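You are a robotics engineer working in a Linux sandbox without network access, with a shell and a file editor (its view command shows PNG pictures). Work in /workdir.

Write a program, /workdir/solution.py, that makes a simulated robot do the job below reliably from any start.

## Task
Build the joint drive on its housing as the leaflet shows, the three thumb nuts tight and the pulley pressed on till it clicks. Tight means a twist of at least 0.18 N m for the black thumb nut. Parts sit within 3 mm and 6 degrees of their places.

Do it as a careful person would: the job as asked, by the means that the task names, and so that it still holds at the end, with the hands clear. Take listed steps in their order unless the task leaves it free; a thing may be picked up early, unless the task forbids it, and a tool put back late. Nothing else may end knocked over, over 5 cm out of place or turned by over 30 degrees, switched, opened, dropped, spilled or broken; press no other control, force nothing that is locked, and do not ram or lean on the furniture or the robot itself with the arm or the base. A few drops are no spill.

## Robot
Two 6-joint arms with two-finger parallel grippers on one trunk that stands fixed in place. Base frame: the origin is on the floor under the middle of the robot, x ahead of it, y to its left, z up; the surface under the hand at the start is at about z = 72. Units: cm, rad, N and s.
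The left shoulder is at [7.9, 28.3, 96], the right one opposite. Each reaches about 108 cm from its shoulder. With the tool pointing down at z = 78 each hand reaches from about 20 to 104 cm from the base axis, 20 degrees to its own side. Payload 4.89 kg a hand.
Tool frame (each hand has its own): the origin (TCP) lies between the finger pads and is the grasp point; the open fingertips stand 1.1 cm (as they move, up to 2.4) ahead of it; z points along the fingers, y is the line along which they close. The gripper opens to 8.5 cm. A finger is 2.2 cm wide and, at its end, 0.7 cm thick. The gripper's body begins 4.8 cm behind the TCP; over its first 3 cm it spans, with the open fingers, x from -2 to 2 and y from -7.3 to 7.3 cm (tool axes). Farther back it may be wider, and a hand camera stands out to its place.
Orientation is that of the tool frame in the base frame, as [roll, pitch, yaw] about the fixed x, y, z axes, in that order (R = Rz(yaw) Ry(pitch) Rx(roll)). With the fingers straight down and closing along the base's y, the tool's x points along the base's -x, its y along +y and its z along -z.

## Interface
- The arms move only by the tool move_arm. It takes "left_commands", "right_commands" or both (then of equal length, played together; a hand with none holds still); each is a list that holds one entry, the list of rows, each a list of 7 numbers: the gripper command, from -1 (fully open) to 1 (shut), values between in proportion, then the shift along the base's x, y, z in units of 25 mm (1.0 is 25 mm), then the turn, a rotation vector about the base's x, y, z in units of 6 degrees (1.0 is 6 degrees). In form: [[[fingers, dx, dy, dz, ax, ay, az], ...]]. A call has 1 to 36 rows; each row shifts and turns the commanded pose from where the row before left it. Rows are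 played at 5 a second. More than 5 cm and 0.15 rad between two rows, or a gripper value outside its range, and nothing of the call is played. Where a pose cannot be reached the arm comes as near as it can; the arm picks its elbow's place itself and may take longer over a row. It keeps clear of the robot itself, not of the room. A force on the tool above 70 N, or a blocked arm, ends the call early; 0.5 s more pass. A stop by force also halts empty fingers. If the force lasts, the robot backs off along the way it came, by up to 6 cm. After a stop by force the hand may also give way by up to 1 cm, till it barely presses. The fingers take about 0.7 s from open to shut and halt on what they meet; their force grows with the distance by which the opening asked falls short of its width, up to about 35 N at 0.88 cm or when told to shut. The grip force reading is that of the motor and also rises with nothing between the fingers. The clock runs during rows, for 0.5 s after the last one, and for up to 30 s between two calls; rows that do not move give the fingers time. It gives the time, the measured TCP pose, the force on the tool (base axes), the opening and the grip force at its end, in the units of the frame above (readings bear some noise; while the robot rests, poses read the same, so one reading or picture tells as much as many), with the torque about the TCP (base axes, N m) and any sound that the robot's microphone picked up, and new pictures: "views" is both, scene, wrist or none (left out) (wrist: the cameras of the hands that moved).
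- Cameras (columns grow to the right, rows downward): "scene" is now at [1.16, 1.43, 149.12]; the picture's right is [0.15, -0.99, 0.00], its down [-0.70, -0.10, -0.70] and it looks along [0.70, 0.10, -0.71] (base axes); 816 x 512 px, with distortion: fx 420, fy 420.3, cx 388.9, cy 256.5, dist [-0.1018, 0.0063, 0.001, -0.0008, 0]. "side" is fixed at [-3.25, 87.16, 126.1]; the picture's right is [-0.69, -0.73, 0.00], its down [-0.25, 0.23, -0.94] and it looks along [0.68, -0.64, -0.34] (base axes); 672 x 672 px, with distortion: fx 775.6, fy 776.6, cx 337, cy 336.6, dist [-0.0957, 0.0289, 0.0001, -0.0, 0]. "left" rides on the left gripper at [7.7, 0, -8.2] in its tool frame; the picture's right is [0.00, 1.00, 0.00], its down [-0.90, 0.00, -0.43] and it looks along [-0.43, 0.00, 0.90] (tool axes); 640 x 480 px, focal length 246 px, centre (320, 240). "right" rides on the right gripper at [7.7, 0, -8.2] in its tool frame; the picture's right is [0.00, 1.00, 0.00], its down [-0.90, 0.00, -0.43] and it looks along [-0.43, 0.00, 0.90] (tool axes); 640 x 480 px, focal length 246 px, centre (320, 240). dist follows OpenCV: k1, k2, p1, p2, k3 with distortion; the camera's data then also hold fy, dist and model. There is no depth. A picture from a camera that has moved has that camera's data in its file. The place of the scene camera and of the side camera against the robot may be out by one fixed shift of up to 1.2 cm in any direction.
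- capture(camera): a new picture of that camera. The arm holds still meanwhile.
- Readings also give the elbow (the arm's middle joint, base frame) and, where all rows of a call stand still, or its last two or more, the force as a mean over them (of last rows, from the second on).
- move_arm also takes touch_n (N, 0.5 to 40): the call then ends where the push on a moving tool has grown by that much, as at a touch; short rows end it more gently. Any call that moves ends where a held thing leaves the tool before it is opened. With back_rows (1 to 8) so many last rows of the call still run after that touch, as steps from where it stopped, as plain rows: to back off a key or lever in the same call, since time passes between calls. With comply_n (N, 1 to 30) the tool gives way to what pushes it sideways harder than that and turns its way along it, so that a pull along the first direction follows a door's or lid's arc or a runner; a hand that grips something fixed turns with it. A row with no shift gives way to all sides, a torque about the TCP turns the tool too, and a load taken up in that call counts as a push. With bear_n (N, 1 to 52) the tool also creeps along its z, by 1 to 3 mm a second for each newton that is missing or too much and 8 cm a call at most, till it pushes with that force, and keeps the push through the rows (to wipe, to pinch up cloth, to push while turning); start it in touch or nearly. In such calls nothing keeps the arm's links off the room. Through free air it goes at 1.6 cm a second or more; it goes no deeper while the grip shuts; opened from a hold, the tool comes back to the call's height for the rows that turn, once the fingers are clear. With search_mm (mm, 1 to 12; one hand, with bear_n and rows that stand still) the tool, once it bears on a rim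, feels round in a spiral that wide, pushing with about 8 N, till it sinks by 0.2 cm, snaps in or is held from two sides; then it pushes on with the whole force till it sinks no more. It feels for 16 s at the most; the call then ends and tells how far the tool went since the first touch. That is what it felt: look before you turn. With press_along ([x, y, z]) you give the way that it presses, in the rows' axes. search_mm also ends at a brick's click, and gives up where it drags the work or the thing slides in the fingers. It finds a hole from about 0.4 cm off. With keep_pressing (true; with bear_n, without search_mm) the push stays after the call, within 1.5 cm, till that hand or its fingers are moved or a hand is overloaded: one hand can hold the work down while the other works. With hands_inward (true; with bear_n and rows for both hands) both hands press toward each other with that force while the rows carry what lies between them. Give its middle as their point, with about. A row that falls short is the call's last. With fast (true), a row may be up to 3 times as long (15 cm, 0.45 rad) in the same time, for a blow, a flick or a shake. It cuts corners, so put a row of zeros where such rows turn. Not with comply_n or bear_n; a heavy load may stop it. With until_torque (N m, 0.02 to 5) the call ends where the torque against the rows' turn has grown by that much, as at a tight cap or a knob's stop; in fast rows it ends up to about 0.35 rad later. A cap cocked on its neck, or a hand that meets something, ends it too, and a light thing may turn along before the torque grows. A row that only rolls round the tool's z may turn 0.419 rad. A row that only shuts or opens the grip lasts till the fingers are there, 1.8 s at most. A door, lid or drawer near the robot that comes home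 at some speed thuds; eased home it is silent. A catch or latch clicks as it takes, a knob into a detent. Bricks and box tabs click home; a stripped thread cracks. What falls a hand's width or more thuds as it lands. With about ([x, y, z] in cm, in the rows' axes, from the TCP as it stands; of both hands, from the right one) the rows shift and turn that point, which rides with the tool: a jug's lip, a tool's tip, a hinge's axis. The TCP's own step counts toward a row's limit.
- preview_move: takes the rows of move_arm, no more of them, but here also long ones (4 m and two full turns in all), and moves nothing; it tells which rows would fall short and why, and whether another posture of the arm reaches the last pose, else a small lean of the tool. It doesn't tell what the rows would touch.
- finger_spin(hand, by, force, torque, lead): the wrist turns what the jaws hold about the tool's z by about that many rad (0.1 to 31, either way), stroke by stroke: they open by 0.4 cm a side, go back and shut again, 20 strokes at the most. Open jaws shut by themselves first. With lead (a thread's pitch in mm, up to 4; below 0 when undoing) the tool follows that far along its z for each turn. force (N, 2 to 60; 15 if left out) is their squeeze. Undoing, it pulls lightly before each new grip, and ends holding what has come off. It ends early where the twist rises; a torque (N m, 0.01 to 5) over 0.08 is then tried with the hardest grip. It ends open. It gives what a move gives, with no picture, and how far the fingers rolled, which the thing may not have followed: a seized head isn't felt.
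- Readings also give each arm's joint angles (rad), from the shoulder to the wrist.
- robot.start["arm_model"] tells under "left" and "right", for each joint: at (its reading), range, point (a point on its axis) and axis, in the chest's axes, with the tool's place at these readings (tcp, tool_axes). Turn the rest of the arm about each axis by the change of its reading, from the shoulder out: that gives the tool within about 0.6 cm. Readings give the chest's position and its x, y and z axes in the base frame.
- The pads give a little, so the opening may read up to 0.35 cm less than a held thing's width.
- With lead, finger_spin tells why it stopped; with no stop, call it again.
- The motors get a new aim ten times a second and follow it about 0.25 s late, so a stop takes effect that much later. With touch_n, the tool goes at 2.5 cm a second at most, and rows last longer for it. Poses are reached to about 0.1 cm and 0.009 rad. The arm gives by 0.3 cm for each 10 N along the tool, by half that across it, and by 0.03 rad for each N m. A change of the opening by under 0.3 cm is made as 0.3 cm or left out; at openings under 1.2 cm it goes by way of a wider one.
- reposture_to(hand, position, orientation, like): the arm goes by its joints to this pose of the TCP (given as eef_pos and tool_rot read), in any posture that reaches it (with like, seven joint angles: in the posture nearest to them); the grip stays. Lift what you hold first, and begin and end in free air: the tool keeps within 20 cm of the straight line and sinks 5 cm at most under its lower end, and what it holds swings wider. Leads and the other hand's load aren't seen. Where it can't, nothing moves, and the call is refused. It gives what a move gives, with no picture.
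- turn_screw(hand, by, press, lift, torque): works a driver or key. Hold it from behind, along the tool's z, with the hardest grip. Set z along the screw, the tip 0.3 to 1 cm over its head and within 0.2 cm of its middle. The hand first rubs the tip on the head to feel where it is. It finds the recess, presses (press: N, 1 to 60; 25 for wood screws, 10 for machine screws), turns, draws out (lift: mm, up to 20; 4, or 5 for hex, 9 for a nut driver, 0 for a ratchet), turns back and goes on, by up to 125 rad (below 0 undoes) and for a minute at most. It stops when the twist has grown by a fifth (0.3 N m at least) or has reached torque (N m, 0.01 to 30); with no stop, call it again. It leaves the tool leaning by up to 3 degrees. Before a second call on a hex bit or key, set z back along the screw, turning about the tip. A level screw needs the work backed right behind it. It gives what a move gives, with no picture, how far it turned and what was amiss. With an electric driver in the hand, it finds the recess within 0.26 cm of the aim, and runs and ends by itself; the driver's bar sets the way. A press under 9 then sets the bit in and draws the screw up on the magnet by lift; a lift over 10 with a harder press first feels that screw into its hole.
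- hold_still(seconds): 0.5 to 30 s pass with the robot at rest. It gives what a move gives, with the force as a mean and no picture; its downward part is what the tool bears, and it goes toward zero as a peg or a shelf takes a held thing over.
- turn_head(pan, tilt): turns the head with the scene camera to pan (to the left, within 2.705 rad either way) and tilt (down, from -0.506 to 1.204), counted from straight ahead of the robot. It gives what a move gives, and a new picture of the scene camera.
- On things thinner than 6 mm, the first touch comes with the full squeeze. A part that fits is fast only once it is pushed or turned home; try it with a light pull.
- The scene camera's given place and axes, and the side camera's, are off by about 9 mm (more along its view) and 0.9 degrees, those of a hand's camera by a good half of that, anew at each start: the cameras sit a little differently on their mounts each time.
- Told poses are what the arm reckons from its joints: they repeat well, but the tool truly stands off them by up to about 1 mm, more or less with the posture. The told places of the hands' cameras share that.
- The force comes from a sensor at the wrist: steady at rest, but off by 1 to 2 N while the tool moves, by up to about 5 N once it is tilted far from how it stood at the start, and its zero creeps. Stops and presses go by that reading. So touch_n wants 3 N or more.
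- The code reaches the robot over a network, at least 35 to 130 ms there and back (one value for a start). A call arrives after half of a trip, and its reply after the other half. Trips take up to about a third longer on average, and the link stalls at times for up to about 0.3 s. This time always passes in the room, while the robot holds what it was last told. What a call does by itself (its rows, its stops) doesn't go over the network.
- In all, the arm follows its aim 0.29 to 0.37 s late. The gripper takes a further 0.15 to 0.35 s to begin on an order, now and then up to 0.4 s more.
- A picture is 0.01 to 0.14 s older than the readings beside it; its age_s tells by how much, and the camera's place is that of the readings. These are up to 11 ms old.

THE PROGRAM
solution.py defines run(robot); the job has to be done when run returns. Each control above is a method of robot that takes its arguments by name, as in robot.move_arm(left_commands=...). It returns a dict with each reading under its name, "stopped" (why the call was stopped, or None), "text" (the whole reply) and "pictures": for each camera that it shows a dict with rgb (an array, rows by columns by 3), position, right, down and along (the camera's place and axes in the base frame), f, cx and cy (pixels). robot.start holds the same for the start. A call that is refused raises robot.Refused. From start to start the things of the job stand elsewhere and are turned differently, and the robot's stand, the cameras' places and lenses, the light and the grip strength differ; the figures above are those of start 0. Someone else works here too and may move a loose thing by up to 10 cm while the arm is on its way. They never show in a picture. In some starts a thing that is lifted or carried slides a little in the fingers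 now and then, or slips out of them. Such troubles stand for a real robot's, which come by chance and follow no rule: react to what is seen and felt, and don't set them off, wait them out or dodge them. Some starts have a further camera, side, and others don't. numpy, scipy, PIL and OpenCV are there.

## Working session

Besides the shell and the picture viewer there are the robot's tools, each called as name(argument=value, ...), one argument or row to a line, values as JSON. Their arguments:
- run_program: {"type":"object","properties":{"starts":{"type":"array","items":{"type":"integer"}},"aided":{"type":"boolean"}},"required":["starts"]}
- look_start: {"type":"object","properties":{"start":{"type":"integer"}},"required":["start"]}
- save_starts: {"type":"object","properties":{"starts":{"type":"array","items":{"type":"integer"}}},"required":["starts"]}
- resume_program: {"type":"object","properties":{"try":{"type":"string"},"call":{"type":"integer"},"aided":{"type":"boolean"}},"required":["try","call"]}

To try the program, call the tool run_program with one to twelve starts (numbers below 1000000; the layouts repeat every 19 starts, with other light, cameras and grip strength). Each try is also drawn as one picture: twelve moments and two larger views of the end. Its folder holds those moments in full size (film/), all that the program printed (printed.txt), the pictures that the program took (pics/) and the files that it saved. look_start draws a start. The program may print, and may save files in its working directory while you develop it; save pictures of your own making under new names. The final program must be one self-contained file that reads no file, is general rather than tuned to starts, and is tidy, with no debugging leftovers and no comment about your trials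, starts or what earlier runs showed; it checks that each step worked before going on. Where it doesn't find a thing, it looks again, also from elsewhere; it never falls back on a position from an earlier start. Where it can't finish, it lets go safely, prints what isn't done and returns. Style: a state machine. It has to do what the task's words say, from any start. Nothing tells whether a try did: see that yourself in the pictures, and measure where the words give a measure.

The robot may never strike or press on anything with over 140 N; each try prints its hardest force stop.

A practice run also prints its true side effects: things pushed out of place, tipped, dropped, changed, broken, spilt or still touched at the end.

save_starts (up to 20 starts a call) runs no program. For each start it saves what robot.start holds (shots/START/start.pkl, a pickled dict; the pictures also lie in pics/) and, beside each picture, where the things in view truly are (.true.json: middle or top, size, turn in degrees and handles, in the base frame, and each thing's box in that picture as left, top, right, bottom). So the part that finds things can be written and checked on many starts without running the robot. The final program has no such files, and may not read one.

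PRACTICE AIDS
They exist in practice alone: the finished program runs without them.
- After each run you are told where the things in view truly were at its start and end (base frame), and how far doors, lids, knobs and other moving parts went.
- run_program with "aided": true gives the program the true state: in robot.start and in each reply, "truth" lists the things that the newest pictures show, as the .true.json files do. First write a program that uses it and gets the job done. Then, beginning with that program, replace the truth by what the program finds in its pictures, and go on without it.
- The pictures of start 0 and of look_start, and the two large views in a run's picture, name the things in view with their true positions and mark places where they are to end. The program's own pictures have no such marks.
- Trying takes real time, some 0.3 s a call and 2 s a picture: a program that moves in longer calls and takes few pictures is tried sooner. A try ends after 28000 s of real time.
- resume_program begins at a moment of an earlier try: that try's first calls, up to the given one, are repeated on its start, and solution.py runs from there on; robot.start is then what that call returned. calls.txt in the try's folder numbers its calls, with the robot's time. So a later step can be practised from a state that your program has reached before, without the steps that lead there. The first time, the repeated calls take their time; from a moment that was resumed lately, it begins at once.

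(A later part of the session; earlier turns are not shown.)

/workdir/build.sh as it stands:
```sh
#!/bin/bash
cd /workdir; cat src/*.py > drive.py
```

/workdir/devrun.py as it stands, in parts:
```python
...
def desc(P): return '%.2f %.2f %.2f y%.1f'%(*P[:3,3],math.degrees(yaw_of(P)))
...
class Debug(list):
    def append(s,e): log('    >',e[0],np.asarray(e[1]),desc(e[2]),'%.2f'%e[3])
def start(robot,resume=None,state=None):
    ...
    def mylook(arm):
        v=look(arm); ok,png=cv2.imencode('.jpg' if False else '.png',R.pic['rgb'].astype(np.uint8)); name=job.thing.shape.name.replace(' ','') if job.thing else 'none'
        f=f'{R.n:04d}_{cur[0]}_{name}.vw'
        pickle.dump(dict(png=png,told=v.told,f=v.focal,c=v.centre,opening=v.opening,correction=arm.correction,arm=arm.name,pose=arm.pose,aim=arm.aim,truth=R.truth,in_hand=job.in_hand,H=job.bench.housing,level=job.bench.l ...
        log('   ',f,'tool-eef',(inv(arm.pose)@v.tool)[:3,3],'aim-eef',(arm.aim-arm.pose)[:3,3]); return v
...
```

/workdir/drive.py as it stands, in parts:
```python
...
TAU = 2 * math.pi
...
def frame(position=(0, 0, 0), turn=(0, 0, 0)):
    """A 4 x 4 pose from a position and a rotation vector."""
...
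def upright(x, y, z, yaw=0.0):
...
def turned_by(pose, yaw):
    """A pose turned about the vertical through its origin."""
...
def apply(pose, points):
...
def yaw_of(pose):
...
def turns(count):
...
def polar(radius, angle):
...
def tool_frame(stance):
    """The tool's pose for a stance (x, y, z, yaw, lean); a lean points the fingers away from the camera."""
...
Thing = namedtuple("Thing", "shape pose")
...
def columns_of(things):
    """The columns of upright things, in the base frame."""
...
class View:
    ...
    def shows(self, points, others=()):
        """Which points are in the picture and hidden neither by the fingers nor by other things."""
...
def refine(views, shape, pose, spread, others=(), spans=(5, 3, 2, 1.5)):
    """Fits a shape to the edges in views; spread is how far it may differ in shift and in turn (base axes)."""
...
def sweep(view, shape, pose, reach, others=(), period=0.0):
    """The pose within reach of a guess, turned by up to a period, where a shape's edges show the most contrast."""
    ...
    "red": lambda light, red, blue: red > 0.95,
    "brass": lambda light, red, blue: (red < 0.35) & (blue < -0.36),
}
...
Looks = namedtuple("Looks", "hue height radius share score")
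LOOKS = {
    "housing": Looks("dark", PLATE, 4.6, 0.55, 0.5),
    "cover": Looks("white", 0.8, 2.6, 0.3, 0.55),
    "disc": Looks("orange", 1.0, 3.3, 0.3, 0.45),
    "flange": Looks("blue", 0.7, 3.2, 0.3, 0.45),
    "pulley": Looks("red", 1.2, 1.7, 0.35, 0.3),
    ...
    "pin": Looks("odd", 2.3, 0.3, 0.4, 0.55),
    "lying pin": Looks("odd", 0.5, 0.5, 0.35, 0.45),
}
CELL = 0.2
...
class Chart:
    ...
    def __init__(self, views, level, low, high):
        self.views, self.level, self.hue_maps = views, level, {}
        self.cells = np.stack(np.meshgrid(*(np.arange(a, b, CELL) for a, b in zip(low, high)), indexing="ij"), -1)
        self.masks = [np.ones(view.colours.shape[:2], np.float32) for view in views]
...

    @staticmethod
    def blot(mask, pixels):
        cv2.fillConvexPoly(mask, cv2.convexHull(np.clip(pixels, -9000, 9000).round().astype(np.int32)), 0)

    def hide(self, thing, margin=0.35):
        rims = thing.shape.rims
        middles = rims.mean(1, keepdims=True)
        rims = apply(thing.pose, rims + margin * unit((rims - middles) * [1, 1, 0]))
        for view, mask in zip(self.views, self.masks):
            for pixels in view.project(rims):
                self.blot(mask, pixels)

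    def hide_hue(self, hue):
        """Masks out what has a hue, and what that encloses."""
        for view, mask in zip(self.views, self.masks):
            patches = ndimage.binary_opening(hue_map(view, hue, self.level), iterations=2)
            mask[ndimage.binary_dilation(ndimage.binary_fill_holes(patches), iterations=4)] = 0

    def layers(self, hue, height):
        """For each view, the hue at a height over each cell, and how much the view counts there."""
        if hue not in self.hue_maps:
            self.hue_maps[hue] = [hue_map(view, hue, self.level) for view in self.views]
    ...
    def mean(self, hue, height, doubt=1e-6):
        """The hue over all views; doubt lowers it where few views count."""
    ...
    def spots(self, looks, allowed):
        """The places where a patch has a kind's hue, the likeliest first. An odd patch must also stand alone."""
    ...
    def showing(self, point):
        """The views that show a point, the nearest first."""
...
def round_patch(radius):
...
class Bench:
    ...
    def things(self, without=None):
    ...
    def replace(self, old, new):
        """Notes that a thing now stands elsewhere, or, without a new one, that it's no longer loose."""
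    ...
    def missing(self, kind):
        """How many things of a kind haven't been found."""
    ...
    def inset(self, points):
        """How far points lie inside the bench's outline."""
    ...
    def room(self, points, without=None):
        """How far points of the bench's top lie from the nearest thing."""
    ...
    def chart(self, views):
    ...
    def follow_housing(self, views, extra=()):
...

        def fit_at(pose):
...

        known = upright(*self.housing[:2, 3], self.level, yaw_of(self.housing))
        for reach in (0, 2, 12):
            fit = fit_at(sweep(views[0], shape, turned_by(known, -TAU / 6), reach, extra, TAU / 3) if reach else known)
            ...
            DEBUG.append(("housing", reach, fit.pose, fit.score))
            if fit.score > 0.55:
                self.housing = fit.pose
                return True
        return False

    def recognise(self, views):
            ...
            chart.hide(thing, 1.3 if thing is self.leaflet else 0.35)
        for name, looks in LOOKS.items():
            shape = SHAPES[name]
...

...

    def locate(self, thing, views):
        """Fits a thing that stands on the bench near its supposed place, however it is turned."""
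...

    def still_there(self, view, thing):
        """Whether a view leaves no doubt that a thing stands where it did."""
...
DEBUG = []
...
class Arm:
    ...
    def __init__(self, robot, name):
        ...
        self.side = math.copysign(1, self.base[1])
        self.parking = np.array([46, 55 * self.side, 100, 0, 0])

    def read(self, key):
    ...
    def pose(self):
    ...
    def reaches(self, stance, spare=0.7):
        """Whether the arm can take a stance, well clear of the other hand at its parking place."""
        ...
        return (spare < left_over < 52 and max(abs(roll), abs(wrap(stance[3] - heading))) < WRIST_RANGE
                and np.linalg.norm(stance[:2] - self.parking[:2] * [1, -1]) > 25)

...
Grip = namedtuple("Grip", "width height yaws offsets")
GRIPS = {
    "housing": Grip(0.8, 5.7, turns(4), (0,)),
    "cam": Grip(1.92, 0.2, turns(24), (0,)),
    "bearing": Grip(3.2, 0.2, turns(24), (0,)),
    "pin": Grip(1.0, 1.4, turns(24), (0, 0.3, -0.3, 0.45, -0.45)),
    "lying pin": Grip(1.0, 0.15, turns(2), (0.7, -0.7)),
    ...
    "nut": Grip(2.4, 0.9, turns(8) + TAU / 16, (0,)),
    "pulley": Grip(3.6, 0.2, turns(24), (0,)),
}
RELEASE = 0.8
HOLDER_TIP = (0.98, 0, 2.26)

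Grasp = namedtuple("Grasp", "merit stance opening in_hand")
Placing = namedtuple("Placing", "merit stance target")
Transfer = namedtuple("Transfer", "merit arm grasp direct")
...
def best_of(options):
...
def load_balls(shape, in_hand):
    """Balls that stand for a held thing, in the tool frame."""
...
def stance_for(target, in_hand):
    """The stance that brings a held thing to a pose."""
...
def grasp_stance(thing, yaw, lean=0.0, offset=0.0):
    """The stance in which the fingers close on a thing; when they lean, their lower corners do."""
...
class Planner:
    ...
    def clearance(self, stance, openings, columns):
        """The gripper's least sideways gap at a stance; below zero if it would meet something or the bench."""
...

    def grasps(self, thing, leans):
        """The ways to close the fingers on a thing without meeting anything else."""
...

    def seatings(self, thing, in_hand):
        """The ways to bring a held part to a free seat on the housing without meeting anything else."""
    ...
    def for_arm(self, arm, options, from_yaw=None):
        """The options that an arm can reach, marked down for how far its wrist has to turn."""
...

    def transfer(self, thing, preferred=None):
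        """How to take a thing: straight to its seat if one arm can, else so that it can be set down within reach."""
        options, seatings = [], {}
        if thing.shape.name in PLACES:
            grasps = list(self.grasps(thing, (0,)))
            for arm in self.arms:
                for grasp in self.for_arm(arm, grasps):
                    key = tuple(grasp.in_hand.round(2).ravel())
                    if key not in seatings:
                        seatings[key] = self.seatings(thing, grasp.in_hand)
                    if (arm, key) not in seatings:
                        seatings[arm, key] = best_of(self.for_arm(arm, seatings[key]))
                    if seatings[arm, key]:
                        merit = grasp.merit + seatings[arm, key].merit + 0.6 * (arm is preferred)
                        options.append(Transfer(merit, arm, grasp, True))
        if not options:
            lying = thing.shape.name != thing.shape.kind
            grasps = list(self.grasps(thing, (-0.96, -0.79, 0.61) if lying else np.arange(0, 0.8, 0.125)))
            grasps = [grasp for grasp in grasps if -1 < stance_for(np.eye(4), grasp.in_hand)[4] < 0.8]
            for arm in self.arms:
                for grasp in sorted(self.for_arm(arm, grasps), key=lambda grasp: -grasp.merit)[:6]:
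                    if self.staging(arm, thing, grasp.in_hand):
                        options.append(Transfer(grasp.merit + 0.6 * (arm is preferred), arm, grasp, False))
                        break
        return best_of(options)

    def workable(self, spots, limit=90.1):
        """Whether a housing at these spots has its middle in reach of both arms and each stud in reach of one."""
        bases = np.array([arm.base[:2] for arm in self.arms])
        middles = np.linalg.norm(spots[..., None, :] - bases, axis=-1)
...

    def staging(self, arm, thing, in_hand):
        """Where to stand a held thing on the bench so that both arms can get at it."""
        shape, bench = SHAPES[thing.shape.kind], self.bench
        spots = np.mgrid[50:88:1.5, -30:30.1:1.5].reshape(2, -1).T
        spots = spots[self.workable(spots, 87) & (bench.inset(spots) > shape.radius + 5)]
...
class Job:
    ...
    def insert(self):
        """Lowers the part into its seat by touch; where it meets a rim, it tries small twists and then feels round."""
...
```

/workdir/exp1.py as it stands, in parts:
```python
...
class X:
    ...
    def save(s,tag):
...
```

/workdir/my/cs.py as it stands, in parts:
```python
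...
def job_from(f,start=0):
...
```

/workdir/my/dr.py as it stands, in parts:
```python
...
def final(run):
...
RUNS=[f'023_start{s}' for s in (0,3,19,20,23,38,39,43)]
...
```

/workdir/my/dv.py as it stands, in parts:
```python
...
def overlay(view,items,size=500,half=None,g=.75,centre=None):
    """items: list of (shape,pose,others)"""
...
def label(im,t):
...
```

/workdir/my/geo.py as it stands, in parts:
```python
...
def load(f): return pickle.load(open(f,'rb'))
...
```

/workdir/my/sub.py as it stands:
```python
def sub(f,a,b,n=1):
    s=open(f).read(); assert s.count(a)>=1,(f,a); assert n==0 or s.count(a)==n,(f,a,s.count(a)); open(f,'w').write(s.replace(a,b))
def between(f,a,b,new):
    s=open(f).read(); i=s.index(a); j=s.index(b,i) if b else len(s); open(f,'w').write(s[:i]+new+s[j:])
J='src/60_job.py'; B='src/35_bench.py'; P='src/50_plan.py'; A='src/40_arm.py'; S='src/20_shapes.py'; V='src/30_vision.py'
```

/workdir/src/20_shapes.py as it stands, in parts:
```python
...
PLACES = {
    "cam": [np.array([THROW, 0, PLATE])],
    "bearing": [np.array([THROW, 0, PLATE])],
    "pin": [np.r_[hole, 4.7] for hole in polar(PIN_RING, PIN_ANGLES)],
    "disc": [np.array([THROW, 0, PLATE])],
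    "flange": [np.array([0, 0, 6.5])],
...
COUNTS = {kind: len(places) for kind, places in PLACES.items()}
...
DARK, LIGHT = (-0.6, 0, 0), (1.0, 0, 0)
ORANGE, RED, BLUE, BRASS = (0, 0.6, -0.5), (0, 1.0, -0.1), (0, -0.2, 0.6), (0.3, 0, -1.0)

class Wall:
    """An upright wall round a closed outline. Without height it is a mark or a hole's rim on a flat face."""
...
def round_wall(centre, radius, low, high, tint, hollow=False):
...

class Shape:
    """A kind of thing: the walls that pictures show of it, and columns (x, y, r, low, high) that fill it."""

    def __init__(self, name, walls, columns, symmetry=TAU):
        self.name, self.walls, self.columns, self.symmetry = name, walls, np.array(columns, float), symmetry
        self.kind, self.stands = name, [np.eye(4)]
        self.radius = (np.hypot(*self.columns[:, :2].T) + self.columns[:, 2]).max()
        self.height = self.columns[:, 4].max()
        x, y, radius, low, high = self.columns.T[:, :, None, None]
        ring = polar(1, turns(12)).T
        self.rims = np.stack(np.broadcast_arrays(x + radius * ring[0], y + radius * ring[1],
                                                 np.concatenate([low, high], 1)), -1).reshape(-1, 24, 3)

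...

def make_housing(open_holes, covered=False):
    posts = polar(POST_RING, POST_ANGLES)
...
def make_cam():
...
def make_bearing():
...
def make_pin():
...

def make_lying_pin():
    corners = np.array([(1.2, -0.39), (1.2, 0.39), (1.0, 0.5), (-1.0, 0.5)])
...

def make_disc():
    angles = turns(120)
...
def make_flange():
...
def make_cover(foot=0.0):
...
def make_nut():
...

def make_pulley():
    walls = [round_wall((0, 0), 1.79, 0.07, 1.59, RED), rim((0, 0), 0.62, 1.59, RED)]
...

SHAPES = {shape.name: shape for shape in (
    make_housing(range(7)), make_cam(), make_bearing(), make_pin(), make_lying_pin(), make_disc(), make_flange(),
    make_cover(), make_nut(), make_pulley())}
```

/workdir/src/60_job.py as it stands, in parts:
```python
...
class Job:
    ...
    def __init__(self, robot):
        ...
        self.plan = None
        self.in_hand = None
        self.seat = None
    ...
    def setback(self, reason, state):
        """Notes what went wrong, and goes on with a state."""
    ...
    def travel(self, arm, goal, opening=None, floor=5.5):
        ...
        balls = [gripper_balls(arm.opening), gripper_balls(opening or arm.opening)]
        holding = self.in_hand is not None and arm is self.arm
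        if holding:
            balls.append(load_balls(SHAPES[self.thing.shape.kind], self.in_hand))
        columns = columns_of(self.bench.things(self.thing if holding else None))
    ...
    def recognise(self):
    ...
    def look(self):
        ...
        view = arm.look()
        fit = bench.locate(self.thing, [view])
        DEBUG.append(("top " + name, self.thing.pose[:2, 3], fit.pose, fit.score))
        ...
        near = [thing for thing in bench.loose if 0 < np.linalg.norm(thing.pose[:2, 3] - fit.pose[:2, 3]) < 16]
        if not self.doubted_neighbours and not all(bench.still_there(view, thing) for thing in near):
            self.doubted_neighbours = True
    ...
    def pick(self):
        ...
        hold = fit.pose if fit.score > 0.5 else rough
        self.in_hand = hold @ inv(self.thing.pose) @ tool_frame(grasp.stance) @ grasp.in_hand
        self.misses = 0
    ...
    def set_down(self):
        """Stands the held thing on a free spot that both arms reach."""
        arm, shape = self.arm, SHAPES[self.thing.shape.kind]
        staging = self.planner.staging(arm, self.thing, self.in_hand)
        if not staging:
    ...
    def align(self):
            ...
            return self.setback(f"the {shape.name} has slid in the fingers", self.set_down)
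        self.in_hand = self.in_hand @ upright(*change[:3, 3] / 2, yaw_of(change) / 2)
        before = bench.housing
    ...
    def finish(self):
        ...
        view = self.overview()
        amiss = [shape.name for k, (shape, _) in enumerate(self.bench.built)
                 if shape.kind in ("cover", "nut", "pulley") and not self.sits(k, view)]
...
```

View /workdir/my/lp.png

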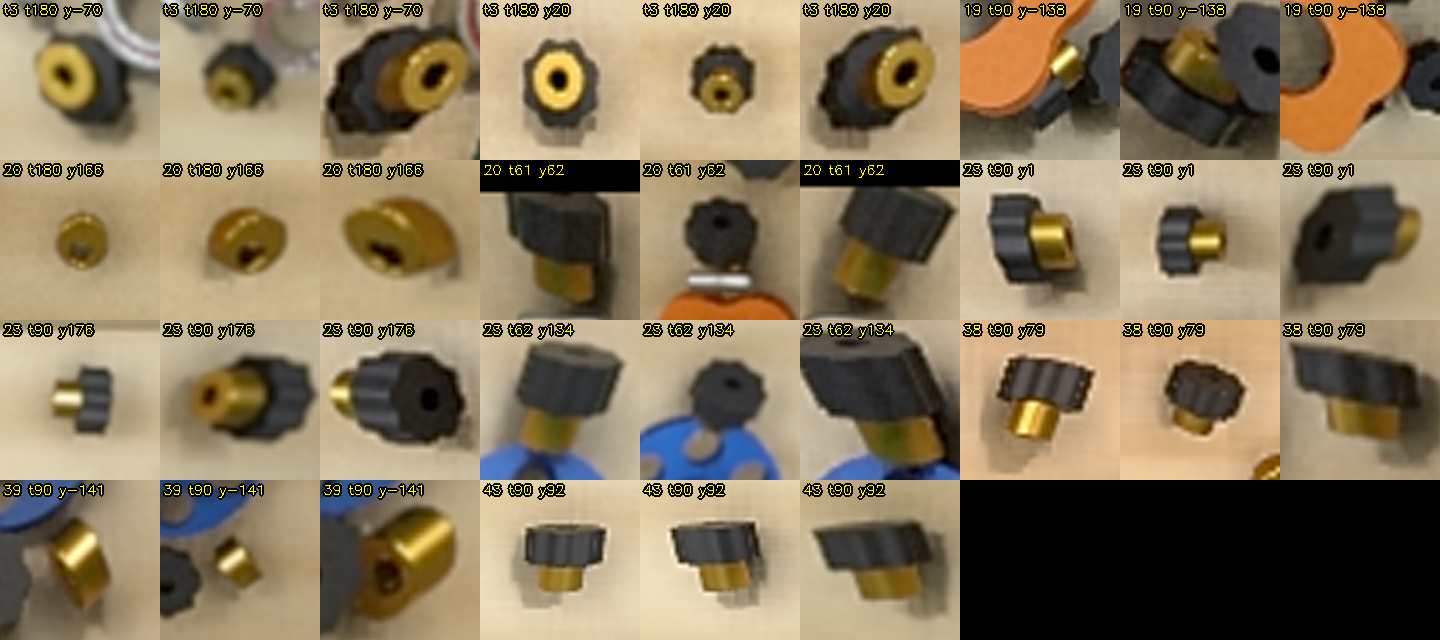

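```bash
cd /workdir && cat > my/e2.py <<'E'
import sys; sys.path.insert(0,'my')
from sub import *
sub(S,'''        self.kind, self.stands = name, [np.eye(4)]
''','''        self.kind, self.righted, self.stands = name, self, [np.eye(4)]
''')
sub(S,'''def make_housing(''','''class Toppled(Shape):
    """A part that rests tipped about its y, with the point at a height on its axis over the origin.

    It is put right by tipping it back into another shape, whose possible poses in this one's frame are its stands.
    """

    def __init__(self, name, part, tilt, height, righted, symmetry=TAU):
        self.part, self.inner = part, frame(turn=(0, tilt, 0)) @ frame((0, 0, -height))
        self.inner[2, 3] -= apply(self.inner, part.rims)[..., 2].min()
        columns = []
        for rims in apply(self.inner, part.rims):
            for middle in (rims[:12].mean(0), rims[12:].mean(0)):
                columns.append((*middle[:2], 0.85 * rims[:, 1].max(), rims[:, 2].min(), rims[:, 2].max()))
        super().__init__(name, [], columns, symmetry)
        self.kind, self.righted = righted.kind, righted
        back = self.inner @ inv(getattr(righted, "inner", np.eye(4)))
        self.stands = [upright(0, 0, 0, yaw) @ back for yaw in turns(round(TAU / symmetry))]

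    def edges(self, eye):
        points, along, outward, tints = self.part.edges(apply(inv(self.inner), eye))
        turn = self.inner[:3, :3].T
        return apply(self.inner, points), along @ turn, outward @ turn, tints


def make_housing(''')
between(S,'def make_lying_pin():','def make_disc():','''def make_lying_pin(pin):
    """The pin's flanks mirror the wood, so what shows of it is the grey band along its top."""
    corners = np.array([(0.28, 0.1), (0.28, 2.3), (-0.28, 2.3), (-0.28, 0.1)])
    outline = np.concatenate([np.linspace(a, b, n, endpoint=False)
                              for a, b, n in zip(corners, np.roll(corners, -1, 0), (12, 4, 12, 4))])
    shape = Toppled("lying pin", pin, TAU / 4, 1.2, pin, TAU / 2)
    shape.edges = Shape("band", [Wall(outline[:, ::-1][::-1] - (1.2, 0), 0.7, 0.7, STEEL)], [(0, 0, 0.5, 0, 0.1)]).edges
    return shape


''')
sub(S,'''ORANGE, RED, BLUE, BRASS = (0, 0.6, -0.5), (0, 1.0, -0.1), (0, -0.2, 0.6), (0.3, 0, -1.0)''',
'''ORANGE, RED, BLUE = (0, 0.6, -0.5), (0, 1.0, -0.1), (0, -0.2, 0.6)
BRASS, STEEL = (0.3, 0, -1.0), (0, -0.5, 1.5)''')
sub(S,'''def make_pulley():''','''def make_toppled_nuts(nut):
    angles = turns(64)
    knob = Wall(polar(1.21 - 0.073 * np.cos(8 * angles), angles), 0.95, 2.0, DARK, axis=(np.zeros(2), 1.22))
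    neck = [round_wall((0, 0), 0.72, 0.05, 0.95, BRASS), round_wall((0, 0), 0.7, 0, 0, BRASS)]
    part = Shape("nut", [knob, *neck], nut.columns)
    lying = Toppled("lying nut", part, TAU / 4, 1.45, nut)
    return lying, Toppled("leaning nut", part, 1.07, 1.45, nut), Toppled("upturned nut", part, TAU / 2, 0, lying, TAU / 8)


def make_pulley():''')
between(S,'SHAPES = {',None,'''SHAPES = {shape.name: shape for shape in (
    make_housing(range(7)), make_cam(), make_bearing(), make_pin(), make_disc(), make_flange(), make_cover(),
    make_nut(), make_pulley())}
SHAPES.update({shape.name: shape for shape in (make_lying_pin(SHAPES["pin"]), *make_toppled_nuts(SHAPES["nut"]))})


''')
sub(B,'''    "brass": lambda''','''    "steel": lambda light, red, blue: (blue > 0.13) & (light > 0.25),
    "brass": lambda''')
sub(B,'''    "lying pin": Looks("odd", 0.5, 0.5, 0.35, 0.45),
''','''    "lying pin": Looks("steel", 0.7, 0.5, 0.3, 0.3),
    "lying nut": Looks("dark", 1.2, 0.9, 0.4, 0.45),
    "leaning nut": Looks("dark", 1.2, 0.9, 0.4, 0.45),
    "upturned nut": Looks("brass", 2.0, 0.7, 0.3, 0.45),
''')
E
python my/e2.py && ./build.sh && cat > my/t1.py <<'E'
from dr import *
ims=[]
for run in RUNS:
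    b,V,T=final(run); b.loose=[]; b.housing=None
    for t in T:
        if t['centre'][2]<70: continue
        if t['name']=='black thumb nut': names=['nut','lying nut','leaning nut','upturned nut']
        elif t['name']=='steel pin' and t['tilt']>20: names=['pin','lying pin']
        else: continue
        p=np.array(t['centre']); W=sorted([v for v in V if v.shows(p[None])[0]],key=lambda v:np.linalg.norm(v.eye-p))[:3]
        F=[b.locate(Thing(SHAPES[n],upright(*p[:2],b.level)),W) for n in names]; k=int(np.argmax([f.score for f in F]))
        print(run[-2:],t['name'][-3:],'tilt',t['tilt'],'yaw',t['yaw'],' '.join('%.2f'%f.score for f in F),names[k],F[k].pose[:2,3]-p[:2],'%.0f'%math.degrees(yaw_of(F[k].pose)))
        if t['tilt']>20: ims.append(label(overlay(W[0],[(SHAPES[names[k]],F[k].pose,[])],200),names[k]))
while len(ims)%7: ims.append(ims[0]*0)
Image.fromarray(np.vstack([np.hstack(ims[i:i+7]) for i in range(0,len(ims),7)])).save('my/lp.png')
E
python my/t1.py
```

```text
t0 pin tilt 90 yaw -82.0 0.28 0.57 lying pin [-0.11  -0.017] 5
t0 pin tilt 90 yaw 113.0 0.26 0.66 lying pin [-0.033 -0.017] 23
t0 pin tilt 90 yaw 44.0 0.34 0.65 lying pin [-0.028  0.052] 133
t0 nut tilt 0 yaw -1.0 0.84 0.21 0.43 0.35 nut [ 0.016 -0.004] 0
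t0 nut tilt 0 yaw -1.0 0.94 0.20 0.19 0.27 nut [ 0.004 -0.013] -0
t0 nut tilt 0 yaw -33.0 0.96 0.18 0.21 0.24 nut [-0.037 -0.053] 12
t3 pin tilt 90 yaw -49.0 0.26 0.68 lying pin [-0.101 -0.053] 44
t3 nut tilt 0 yaw 87.0 0.89 0.35 0.47 0.29 nut [-0.053  0.011] -2
t3 nut tilt 180 yaw -70.0 0.34 0.23 0.28 0.81 upturned nut [-0.026 -0.009] -1
t3 nut tilt 180 yaw 20.0 0.45 0.31 0.33 0.85 upturned nut [0.066 0.038] -3
19 pin tilt 90 yaw 4.0 0.52 0.29 pin [-0.237  0.057] 0
19 pin tilt 90 yaw 101.0 0.31 0.72 lying pin [ 0.034 -0.038] 11
19 nut tilt 0 yaw -18.0 0.61 0.12 0.19 0.20 nut [-0.03   0.053] 28
19 nut tilt 90 yaw -138.0 0.24 0.20 0.21 0.19 nut [0.533 1.048] 43
19 nut tilt 0 yaw -36.0 0.74 0.36 0.19 0.26 nut [-0.066  0.104] 9
20 pin tilt 90 yaw -4.0 0.21 0.74 lying pin [-0.128 -0.038] 85
20 pin tilt 90 yaw -1.0 0.51 0.72 lying pin [-0.003 -0.047] 91
20 nut tilt 61 yaw 62.0 0.27 0.21 0.86 0.29 leaning nut [-0.35  0.16] 164
20 nut tilt 0 yaw 113.0 0.98 0.31 0.47 0.46 nut [-0.028  0.013] 22
20 nut tilt 0 yaw -4.0 0.98 0.31 0.35 0.30 nut [0.02 0.08] -4
23 pin tilt 90 yaw -146.0 0.30 0.59 lying pin [-0.119 -0.098] 115
23 pin tilt 90 yaw -25.0 0.13 0.58 lying pin [-0.037 -0.127] 60
23 pin tilt 90 yaw -61.0 0.34 0.73 lying pin [ 0.009 -0.147] 26
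23 nut tilt 90 yaw 1.0 0.28 0.67 0.52 0.25 lying nut [-0.031 -0.541] -92
23 nut tilt 90 yaw 176.0 0.44 0.76 0.49 0.22 lying nut [-0.081  0.395] 86
23 nut tilt 62 yaw 134.0 0.27 0.39 0.89 0.18 leaning nut [-0.35   0.077] 175
38 pin tilt 90 yaw 64.0 0.26 0.60 lying pin [-0.164 -0.12 ] 159
38 pin tilt 90 yaw -47.0 0.40 0.65 lying pin [-0.311 -0.033] 48
38 nut tilt 0 yaw 2.0 0.95 0.23 0.28 0.27 nut [-0.102  0.02 ] 0
38 nut tilt 90 yaw 79.0 0.43 0.74 0.42 0.33 lying nut [-0.418  0.079] 170
39 pin tilt 90 yaw -138.0 0.34 0.58 lying pin [-0.071 -0.106] 133
39 pin tilt 90 yaw -125.0 0.36 0.66 lying pin [-0.156 -0.023] 148
39 nut tilt 0 yaw -116.0 0.79 0.29 0.24 0.36 nut [ 0.004 -0.058] 19
39 nut tilt 0 yaw 129.0 0.83 0.27 0.43 0.39 nut [-0.019  0.025] -5
39 nut tilt 0 yaw 3.0 0.83 0.19 0.42 0.26 nut [ 0.062 -0.024] 3
43 pin tilt 90 yaw -3.0 0.60 0.48 pin [-0.513  0.661] 0
43 pin tilt 90 yaw 26.0 0.31 0.52 lying pin [-0.089  0.031] 111
43 nut tilt 0 yaw -96.0 0.90 0.26 0.18 0.23 nut [-0.003  0.103] 39
43 nut tilt 0 yaw 83.0 0.98 0.34 0.61 0.34 nut [-0.036  0.052] 37
43 nut tilt 90 yaw 92.0 0.34 0.76 0.50 0.30 lying nut [-0.516  0.053] -179
```

View /workdir/my/lp.png

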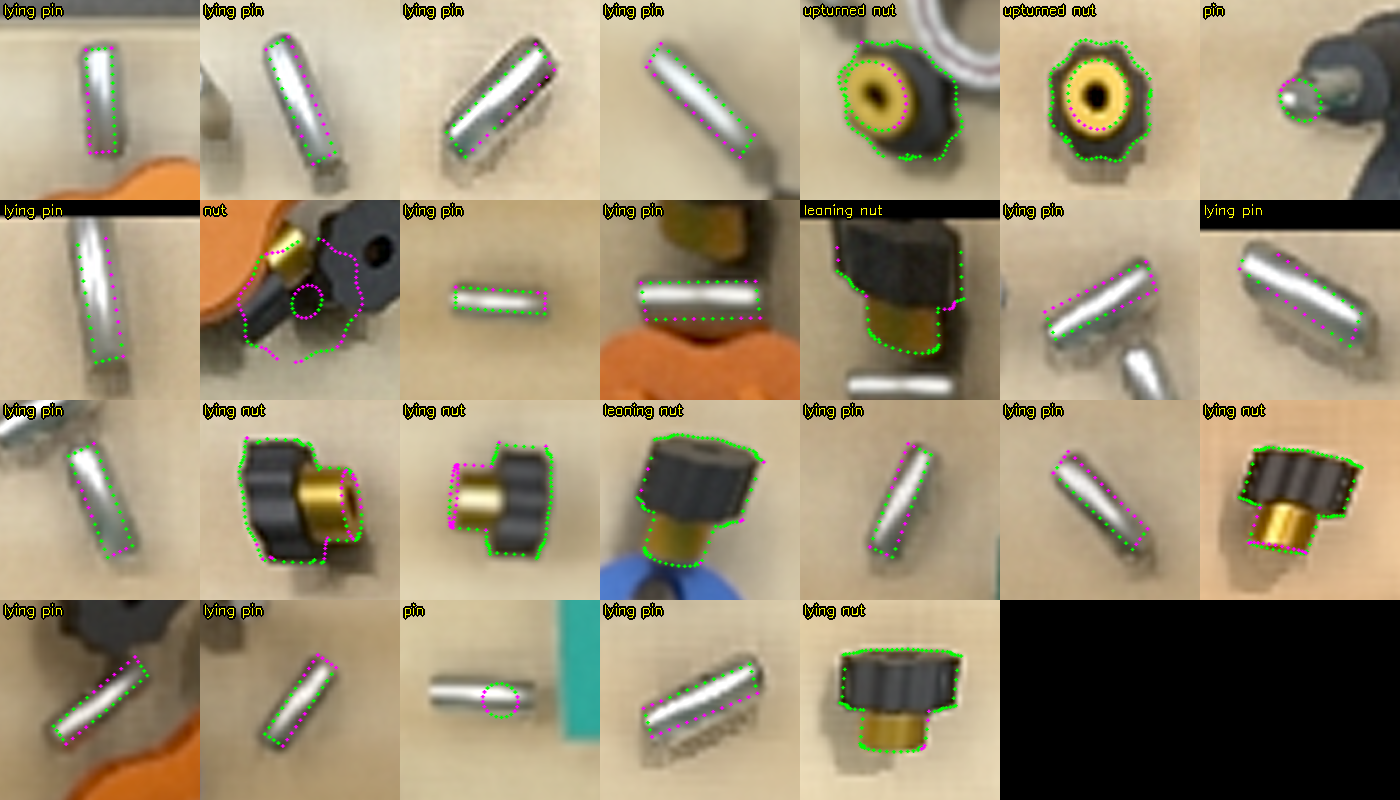

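```bash
cd /workdir && cat > my/e3.py <<'E'
import sys; sys.path.insert(0,'my')
from sub import *
between(S,'class Shape:','        self.radius =','''class Shape:
    """A kind of thing: the walls that pictures show of it, and columns (x, y, r, low, high) that fill it.

    A part that has fallen over is a shape of its own. Tipped back, it becomes the righted shape, whose possible poses
    in its own frame are its stands.
    """

    def __init__(self, name, walls, columns, symmetry=TAU, righted=None, stand=None):
        self.name, self.walls, self.columns, self.symmetry = name, walls, np.array(columns, float), symmetry
        self.kind, self.righted = righted.kind if righted else name, righted
        self.stands = [upright(0, 0, 0, yaw) @ stand for yaw in turns(round(TAU / symmetry))] if righted else []
''')
between(S,'class Toppled','    def edges(self, eye):\n        points, along, outward, tints = self.part','''class Toppled(Shape):
    """A part that rests tipped about its y, with the point at a height on its axis over the origin."""

    def __init__(self, name, part, tilt, height, righted, symmetry=TAU):
        self.part, self.inner = part, frame(turn=(0, tilt, 0)) @ frame((0, 0, -height))
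        self.inner[2, 3] -= apply(self.inner, part.rims)[..., 2].min()
        columns = [(*face.mean(0)[:2], 0.85 * rims[:, 1].max(), rims[:, 2].min(), rims[:, 2].max())
                   for rims in apply(self.inner, part.rims) for face in np.split(rims, 2)]
        stand = self.inner @ inv(righted.inner) if isinstance(righted, Toppled) else self.inner
        super().__init__(name, [], columns, symmetry, righted, stand)

''')
between(S,'def make_lying_pin(pin):','def make_disc():','''def make_lying_pin(pin):
    """The pin's flanks mirror the wood, so what shows of it is a grey band along its top."""
    corners = np.array([(1.1, -0.28), (1.1, 0.28), (-1.1, 0.28), (-1.1, -0.28)])
    band = np.concatenate([np.linspace(a, b, count, endpoint=False)
                           for a, b, count in zip(corners, np.roll(corners, -1, 0), (4, 12, 4, 12))])
    return Shape("lying pin", [Wall(band, 0.7, 0.7, STEEL)], [(x, 0, 0.5, 0, 0.7) for x in (-0.7, 0, 0.7)],
                 TAU / 2, pin, frame((-1.2, 0, 0.5), (0, TAU / 4, 0)))


''')
# recognition
between(B,'        for name, looks in LOOKS.items():','    def locate(','''        for kind in dict.fromkeys(SHAPES[name].kind for name in LOOKS):
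            for _, thing in sorted(self.candidates(chart, kind), key=lambda candidate: -candidate[0]):
                if self.missing(kind) and self.room(thing.pose[:2, 3], self.rack) > 0.9 * LOOKS[thing.shape.name].radius:
                    self.replace(None, thing)
                    chart.hide(thing)

    def candidates(self, chart, kind):
        """Things of a kind, fitted at the free spots that have their hue, each with the margin of its score."""
        sure = 0
        for shape in shapes_of(kind) if self.missing(kind) else ():
            looks = LOOKS[shape.name]
            for spot in itertools.islice(chart.spots(looks, self.inset(chart.cells) > 1), 30):
                views = chart.showing(np.r_[spot, self.level + looks.height])[:3]
                if len(views) > 1 and self.room(spot, self.rack) > 0.8 * looks.radius + 0.5:
                    fit = self.locate(Thing(shape, upright(*spot, self.level)), views, self.things())
                    DEBUG.append((shape.name, spot, *fit))
                    if fit.score > looks.score:
                        yield fit.score - looks.score, Thing(shape, fit.pose)
                    sure += fit.score > looks.score + 0.15
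                    if sure >= self.missing(kind):
                        return

''')
between(B,'    def locate(','    def still_there','''    @staticmethod
    def locate(thing, views, others):
        """Fits a thing that rests on the bench near its supposed place, however it is turned."""
        shape = thing.shape
        pose = sweep(views[0], shape, thing.pose, 0.5 + 0.25 * shape.radius, others, shape.symmetry)
        return refine(views, shape, pose, (1, 1, 0, 0, 0, 0.3), others, spans=(3, 2, 1.5))

    def confirm(self, view, thing):
        """The thing as a near view shows it, standing or fallen over, or None if it isn't there."""
        best, least = None, 0.0
        for shape in sorted(shapes_of(thing.shape.kind), key=lambda shape: shape is not thing.shape):
            fit = self.locate(Thing(shape, thing.pose), [view], self.things(thing))
            DEBUG.append(("top " + shape.name, thing.pose[:2, 3], fit.pose, fit.score))
            margin = fit.score - (LOOKS[shape.name].score if shape.righted else 0.5)
            if margin > least:
                best, least = Thing(shape, fit.pose), margin
            if least > 0.15:
                break
        return best

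''')
sub(S,'''*make_toppled_nuts(SHAPES["nut"]))})
''','''*make_toppled_nuts(SHAPES["nut"]))})


def shapes_of(kind):
    return [shape for shape in SHAPES.values() if shape.kind == kind]
''')
sub(B,'''            if fit.score > 0.55:
                self.housing = fit.pose
                return True
        return False
''','''            fits.append(fit)
            if fit.score > 0.55:
                self.housing = fit.pose
                return True
        if fits[0].score > max(0.42, max(fit.score for fit in fits) - 0.03):
            self.housing = fits[0].pose
            return True
        return False
''')
sub(B,'''        known = upright(*self.housing[:2, 3], self.level, yaw_of(self.housing))
''','''        known, fits = upright(*self.housing[:2, 3], self.level, yaw_of(self.housing)), []
''')
# planning
sub(P,'''    "pulley": Grip(3.6''','''    "lying nut": Grip(2.4, 0.15, turns(2), (0, 0.3, -0.3)),
    "leaning nut": Grip(2.4, 0.15, turns(2), (0, 0.3, -0.3)),
    "upturned nut": Grip(2.4, 0.15, turns(8), (0, 0.5, -0.5)),
    "pulley": Grip(3.6''')
sub(P,'"merit stance opening in_hand")','"merit stance opening load")')
between(P,'    def grasps(','    def seatings','''    def grasps(self, thing, leans, righting=False):
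        """The ways to close the fingers on a thing without meeting anything else, and so to right it, if asked."""
        shape, grip = thing.shape, GRIPS[thing.shape.name]
        columns = columns_of(self.bench.things(thing))
        for turn, lean, offset in itertools.product(grip.yaws, leans, grip.offsets):
            stance = grasp_stance(thing, yaw_of(thing.pose) + turn, lean, offset)
            if not any(arm.reaches(stance) for arm in self.arms):
                continue
            hold = inv(tool_frame(stance)) @ (thing.pose if shape.symmetry else turned_by(thing.pose, turn))
            loads = [Thing(shape.righted, hold @ stand) for stand in shape.stands] if righting else [Thing(shape, hold)]
            loads = [load for load in loads if self.can_stand(load, grip.width)]
            for play in (1.8, 1.0):
                clear = self.clearance(stance, (grip.width, grip.width + play), columns)
                if clear > 0.2:
                    merit = min(clear, 1.2) + 0.5 * play - 0.6 * abs(offset) - 2 * abs(lean)
                    yield from (Grasp(merit, stance, grip.width + play, load) for load in loads)

    def can_stand(self, load, width):
        """Whether the hand can stand a held thing on the bare bench."""
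        stance = stance_for(upright(0, 0, self.bench.level), load.pose)
        return (abs(load.pose[1, 2]) < 0.01 and -1 < stance[4] < 0.8
                and self.clearance(stance, (width,), np.zeros((0, 5))) > 0)

''')
between(P,'    def transfer(','    def workable','''    def transfer(self, thing, preferred=None):
        """How to take a thing: straight to its seat if one arm can, else to be set down, upright and within reach."""
        for options in (self.direct(thing), self.staged(thing, TIPPING_LEANS, True), self.staged(thing, REACHING_LEANS)):
            best = best_of(option._replace(merit=option.merit + 0.6 * (option.arm is preferred)) for option in options)
            if best:
                return best
        return None

    def direct(self, thing):
        grasps, seatings = list(self.grasps(thing, (0,))) if thing.shape.name in PLACES else [], {}
        for arm in self.arms:
            for grasp in self.for_arm(arm, grasps):
                key = tuple(grasp.load.pose.round(2).ravel())
                if key not in seatings:
                    seatings[key] = self.seatings(thing, grasp.load.pose)
                if (arm, key) not in seatings:
                    seatings[arm, key] = best_of(self.for_arm(arm, seatings[key]))
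                if seatings[arm, key]:
                    yield Transfer(grasp.merit + seatings[arm, key].merit, arm, grasp, True)

    def staged(self, thing, leans, righting=False):
        grasps = list(self.grasps(thing, leans, righting))
        for arm in self.arms:
            for grasp in sorted(self.for_arm(arm, grasps), key=lambda grasp: -grasp.merit)[:6]:
                if self.staging(arm, thing, grasp.load):
                    yield Transfer(grasp.merit, arm, grasp, False)
                    break

''')
sub(P,'''RELEASE = 0.8
''','''TIPPING_LEANS, REACHING_LEANS = (-0.96, -0.79, -0.54, 0.54, 0.61, 0.79), np.arange(0, 0.8, 0.125)
RELEASE = 0.8
''')
sub(P,'def staging(self, arm, thing, in_hand):','def staging(self, arm, thing, load):')
sub(P,'''        shape, bench = SHAPES[thing.shape.kind], self.bench
''','''        (shape, in_hand), bench = load, self.bench
''')
sub(P,'np.mgrid[50:88:1.5','np.mgrid[53:88:1.5')
sub(A,'[46, 55 * self.side, 100, 0, 0]','[43, 52 * self.side, 100, 0, 0]')
sub(A,'[1, -1]) > 25)','[1, -1]) > 24)')
# job: in_hand -> load
s=open(J).read()
s=s.replace('self.in_hand is not None','self.load').replace('self.in_hand = None','self.load = None')
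s=s.replace('load_balls(SHAPES[self.thing.shape.kind], self.in_hand)','load_balls(*self.load)')
s=s.replace('''self.in_hand = hold @ inv(self.thing.pose) @ tool_frame(grasp.stance) @ grasp.in_hand''','''self.load = Thing(grasp.load.shape, hold @ inv(self.thing.pose) @ tool_frame(grasp.stance) @ grasp.load.pose)''')
s=s.replace('arm, shape = self.arm, SHAPES[self.thing.shape.kind]','arm, shape = self.arm, self.load.shape')
s=s.replace('self.planner.staging(arm, self.thing, self.in_hand)','self.planner.staging(arm, self.thing, self.load)')
s=s.replace('self.in_hand = self.in_hand @ upright(*change[:3, 3] / 2, yaw_of(change) / 2)','self.load = Thing(shape, self.load.pose @ upright(*change[:3, 3] / 2, yaw_of(change) / 2))')
s=s.replace('self.in_hand','self.load.pose')
open(J,'w').write(s)
between(J,'        fit = bench.locate(self.thing, [view])','        if not self.doubted_neighbours','''        seen = bench.confirm(view, self.thing)
        if not seen:
            return self.setback(f"the {name} isn't where it was", self.survey)
        bench.replace(self.thing, seen)
        self.thing = seen
        near = [thing for thing in bench.loose if 0 < np.linalg.norm(thing.pose[:2, 3] - seen.pose[:2, 3]) < 16]
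''')
sub(J,'''        amiss = [shape.name for k, (shape, _) in enumerate(self.bench.built)''','''        amiss = [shape.name for k, (shape, _) in enumerate(self.bench.built)''')
sub('devrun.py','in_hand=job.in_hand','in_hand=job.load and job.load.pose')
E
python my/e3.py && ./build.sh && grep -n "in_hand" src/60_job.py; cat > my/t2.py <<'E'
from dr import *
from cs import job_from
j=job_from('runs/022_start41/state_0458_carry.pkl')
for run in RUNS[int(sys.argv[1])::2]:
    b,V,T=final(run); t0=time.time(); b.recognise(V); print(run,'%.1fs'%(time.time()-t0),'missing',[(k,b.missing(k)) for k in COUNTS if b.missing(k)])
    j.planner.bench=b
    for th in b.loose:
        t=min(T,key=lambda t:np.linalg.norm(th.pose[:2,3]-t['centre'][:2])); d=np.linalg.norm(th.pose[:2,3]-t['centre'][:2])
        if th.shape.righted or t['tilt']>20 and d<2 or d>1.5 and th.shape.name not in('pulley','cover'):
            t0=time.time(); p=j.planner.transfer(th) if th.shape.righted else None
            print('  ',th.shape.name,th.pose[:2,3].round(1),'~',t['name'],t['tilt'],'%.1f'%d,p and (p.arm.name,p.grasp.load.shape.name,p.grasp.stance[4].round(2),stance_for(np.eye(4),p.grasp.load.pose)[4].round(2),'%.1fs'%(time.time()-t0)))
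E
(python my/t2.py 0 > my/o1.txt 2>&1 & python my/t2.py 1 > my/o2.txt 2>&1; wait); cat my/o1.txt my/o2.txt
```

```text
023_start0 5.6s missing [('disc', 1), ('flange', 1)]
   lying pin [68.6 20.9] ~ steel pin 90 0.0 None
   lying pin [61.6  7.4] ~ steel pin 90 0.1 ('left', 'pin', np.float64(0.61), np.float64(-0.96), '0.2s')
   lying pin [ 65.7 -16.1] ~ blue output flange 16 2.5 ('left', 'pin', np.float64(0.61), np.float64(-0.96), '0.1s')
023_start19 5.5s missing [('disc', 1), ('flange', 1), ('nut', 1), ('pulley', 1)]
   lying pin [77.3  2.6] ~ steel pin 90 0.2 ('right', 'pin', np.float64(0.61), np.float64(-0.96), '0.1s')
   lying pin [63.6 15.4] ~ steel pin 90 0.9 ('left', 'pin', np.float64(0.61), np.float64(-0.96), '0.2s')
023_start23 7.5s missing [('disc', 1), ('nut', 3)]
   lying pin [76.  20.3] ~ steel pin 90 0.1 ('left', 'pin', np.float64(0.61), np.float64(-0.96), '0.1s')
   lying pin [74.1 19. ] ~ steel pin 90 0.1 None
   lying pin [64.2  7.2] ~ steel pin 90 0.1 ('right', 'pin', np.float64(0.61), np.float64(-0.96), '0.1s')
023_start39 4.8s missing [('bearing', 1), ('disc', 1)]
   leaning nut [ 67.  -18.8] ~ black thumb nut 0 0.1 ('right', 'nut', np.float64(-0.79), np.float64(0.28), '0.1s')
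   cam [ 66.4 -16.1] ~ brass cam 90 0.1 None
   lying pin [ 59.9 -12.7] ~ steel pin 90 0.1 ('left', 'pin', np.float64(0.61), np.float64(-0.96), '0.1s')
   lying pin [57.1 -2.3] ~ steel pin 90 0.1 None
   lying pin [55.9  2.4] ~ ball bearing 0 1.0 ('right', 'pin', np.float64(0.61), np.float64(-0.96), '0.1s')
023_start3 7.7s missing [('bearing', 1)]
   flange [ 64.  -27.4] ~ brass cam 0 5.1 None
   upturned nut [ 72.2 -21.7] ~ black thumb nut 180 0.1 ('right', 'lying nut', np.float64(0.61), np.float64(-0.96), '0.3s')
   upturned nut [72.6  6. ] ~ black thumb nut 180 0.0 ('left', 'lying nut', np.float64(0.61), np.float64(-0.96), '0.4s')
   lying pin [69.8  4.3] ~ steel pin 90 0.1 ('right', 'pin', np.float64(0.61), np.float64(-0.96), '0.2s')
   lying pin [70.2  9.4] ~ black thumb nut 180 4.2 None
023_start20 7.6s missing []
   leaning nut [ 63.3 -25.2] ~ black thumb nut 61 0.4 ('right', 'nut', np.float64(0.54), np.float64(-0.53), '0.3s')
   cam [ 62.6 -16.9] ~ brass cam 180 0.1 None
   lying pin [87.4 11.7] ~ steel pin 90 0.1 ('left', 'pin', np.float64(0.61), np.float64(-0.96), '0.3s')
   lying pin [100.1  17.8] ~ steel pin 90 14.0 ('left', 'pin', np.float64(0.61), np.float64(-0.96), '0.1s')
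023_start38 7.3s missing [('disc', 1), ('nut', 1)]
   lying nut [73.4 -6.6] ~ black thumb nut 90 0.4 ('left', 'nut', np.float64(0.61), np.float64(-0.96), '0.0s')
   lying pin [71.3 12.1] ~ steel pin 90 0.3 ('right', 'pin', np.float64(0.61), np.float64(-0.96), '0.1s')
   lying pin [71.6 21.8] ~ steel pin 90 0.2 ('left', 'pin', np.float64(0.61), np.float64(-0.96), '0.1s')
023_start43 3.2s missing [('disc', 1)]
   lying nut [ 61.5 -17.8] ~ black thumb nut 90 0.5 ('right', 'nut', np.float64(0.61), np.float64(-0.96), '0.0s')
   lying pin [77.9 -0.4] ~ steel pin 90 0.2 ('right', 'pin', np.float64(0.61), np.float64(-0.96), '0.1s')
   lying pin [66.9 22.4] ~ steel pin 90 0.2 ('right', 'lying pin', np.float64(0.0), np.float64(0.0), '0.1s')
```

```bash
cd /workdir && cat > my/t3.py <<'E'
from dr import *
for run in sys.argv[1:]:
    b,V,T=final(run); drive.DEBUG.clear(); b.recognise(V); print(run,[(t['centre'][:2],t['tilt']) for t in T if 'nut' in t['name']])
    for e in drive.DEBUG:
        if 'nut' in e[0]: print('  ',e[0],np.round(e[1],1),desc(e[2]),'%.2f'%e[3])
    print([(t.shape.name,t.pose[:2,3].round(1).tolist()) for t in b.loose if t.shape.kind not in('pin',)])
E
python my/t3.py 023_start23 023_start39
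```

```text
023_start23 [([71.9, 6.0], 90), ([62.5, -11.7], 90), ([65.3, -5.2], 62)]
   upturned nut [63.2 14. ] 63.816 14.234 72.062 yaw 21.7 tilt 0.0 0.25
   upturned nut [71.8  6.8] 72.121 6.510 72.062 yaw 21.2 tilt 0.0 0.23
   upturned nut [ 62.4 -12.6] 62.552 -11.810 72.062 yaw 23.8 tilt 0.0 0.20
[('cover', [86.5, 44.3]), ('flange', [69.6, -5.7]), ('pulley', [71.6, -18.0]), ('cam', [63.7, 13.9]), ('bearing', [71.4, -12.0])]
023_start39 [([56.6, -16.3], 0), ([54.8, -2.7], 0), ([66.9, -18.8], 0)]
   nut [ 56.6 -16.4] 56.604 -16.357 72.008 yaw 18.6 tilt 0.0 0.79
   nut [54.8 -2.6] 54.782 -2.675 72.008 yaw -5.6 tilt 0.0 0.84
   lying nut [ 67.  -18.6] 67.161 -18.804 72.008 yaw -4.7 tilt 0.0 0.36
   lying nut [ 56.6 -16.2] 56.683 -16.133 72.008 yaw -118.3 tilt 0.0 0.29
   lying nut [54.8 -2.6] 55.707 -3.306 72.008 yaw -67.9 tilt 0.0 0.28
   leaning nut [ 67.  -18.6] 66.991 -18.832 72.008 yaw -22.9 tilt 0.0 0.49
   leaning nut [ 56.6 -16.2] 56.614 -16.302 72.008 yaw -133.2 tilt 0.0 0.40
   leaning nut [54.8 -2.6] 54.851 -2.653 72.008 yaw -166.8 tilt 0.0 0.35
   upturned nut [ 66.4 -16.4] 66.600 -16.358 72.008 yaw 19.2 tilt 0.0 0.31
[('cover', [78.6, 11.3]), ('flange', [62.1, -18.6]), ('pulley', [74.5, -25.3]), ('nut', [54.8, -2.7]), ('nut', [56.6, -16.4]), ('leaning nut', [67.0, -18.8]), ('cam', [66.4, -16.1])]
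```

```bash
cd /workdir && cat > my/t4.py <<'E'
from dr import *
for run in RUNS:
    b,V,T=final(run); ch=b.chart(V)
    for t in T:
        if 'nut' in t['name'] and t['centre'][2]>70:
            out=[]
            for hue,h,r in (('dark',1.6,1.1),('dark',1.2,.9),('dark',1.4,.6),('brass',2,.7)):
                m=ch.mean(hue,h,.3); p=round_patch(r); s=cv2.filter2D(m,-1,p/p.sum()); near=np.linalg.norm(ch.cells-t['centre'][:2],axis=-1)<.9
                out.append('%.2f'%s[near].max())
            print(run[-2:],t['tilt'],*out)
E
python my/t4.py
```

```text
t0 0 0.80 0.83 0.89 0.00
t0 0 0.81 0.83 0.88 0.00
t0 0 0.81 0.83 0.90 0.00
t3 0 0.71 0.73 0.85 0.00
t3 180 0.16 0.21 0.23 0.71
t3 180 0.07 0.09 0.12 0.69
19 0 0.50 0.47 0.67 0.00
19 90 0.21 0.22 0.29 0.24
19 0 0.64 0.62 0.73 0.10
20 61 0.51 0.61 0.85 0.21
20 0 0.62 0.69 0.78 0.00
20 0 0.66 0.70 0.86 0.00
23 90 0.35 0.34 0.50 0.42
23 90 0.36 0.37 0.51 0.32
23 62 0.64 0.73 0.91 0.10
38 0 0.71 0.72 0.85 0.00
38 90 0.36 0.43 0.73 0.35
39 0 0.70 0.74 0.78 0.00
39 0 0.65 0.68 0.79 0.00
39 0 0.72 0.78 0.83 0.05
43 0 0.75 0.79 0.87 0.00
43 0 0.68 0.76 0.87 0.00
43 90 0.38 0.49 0.76 0.36
```

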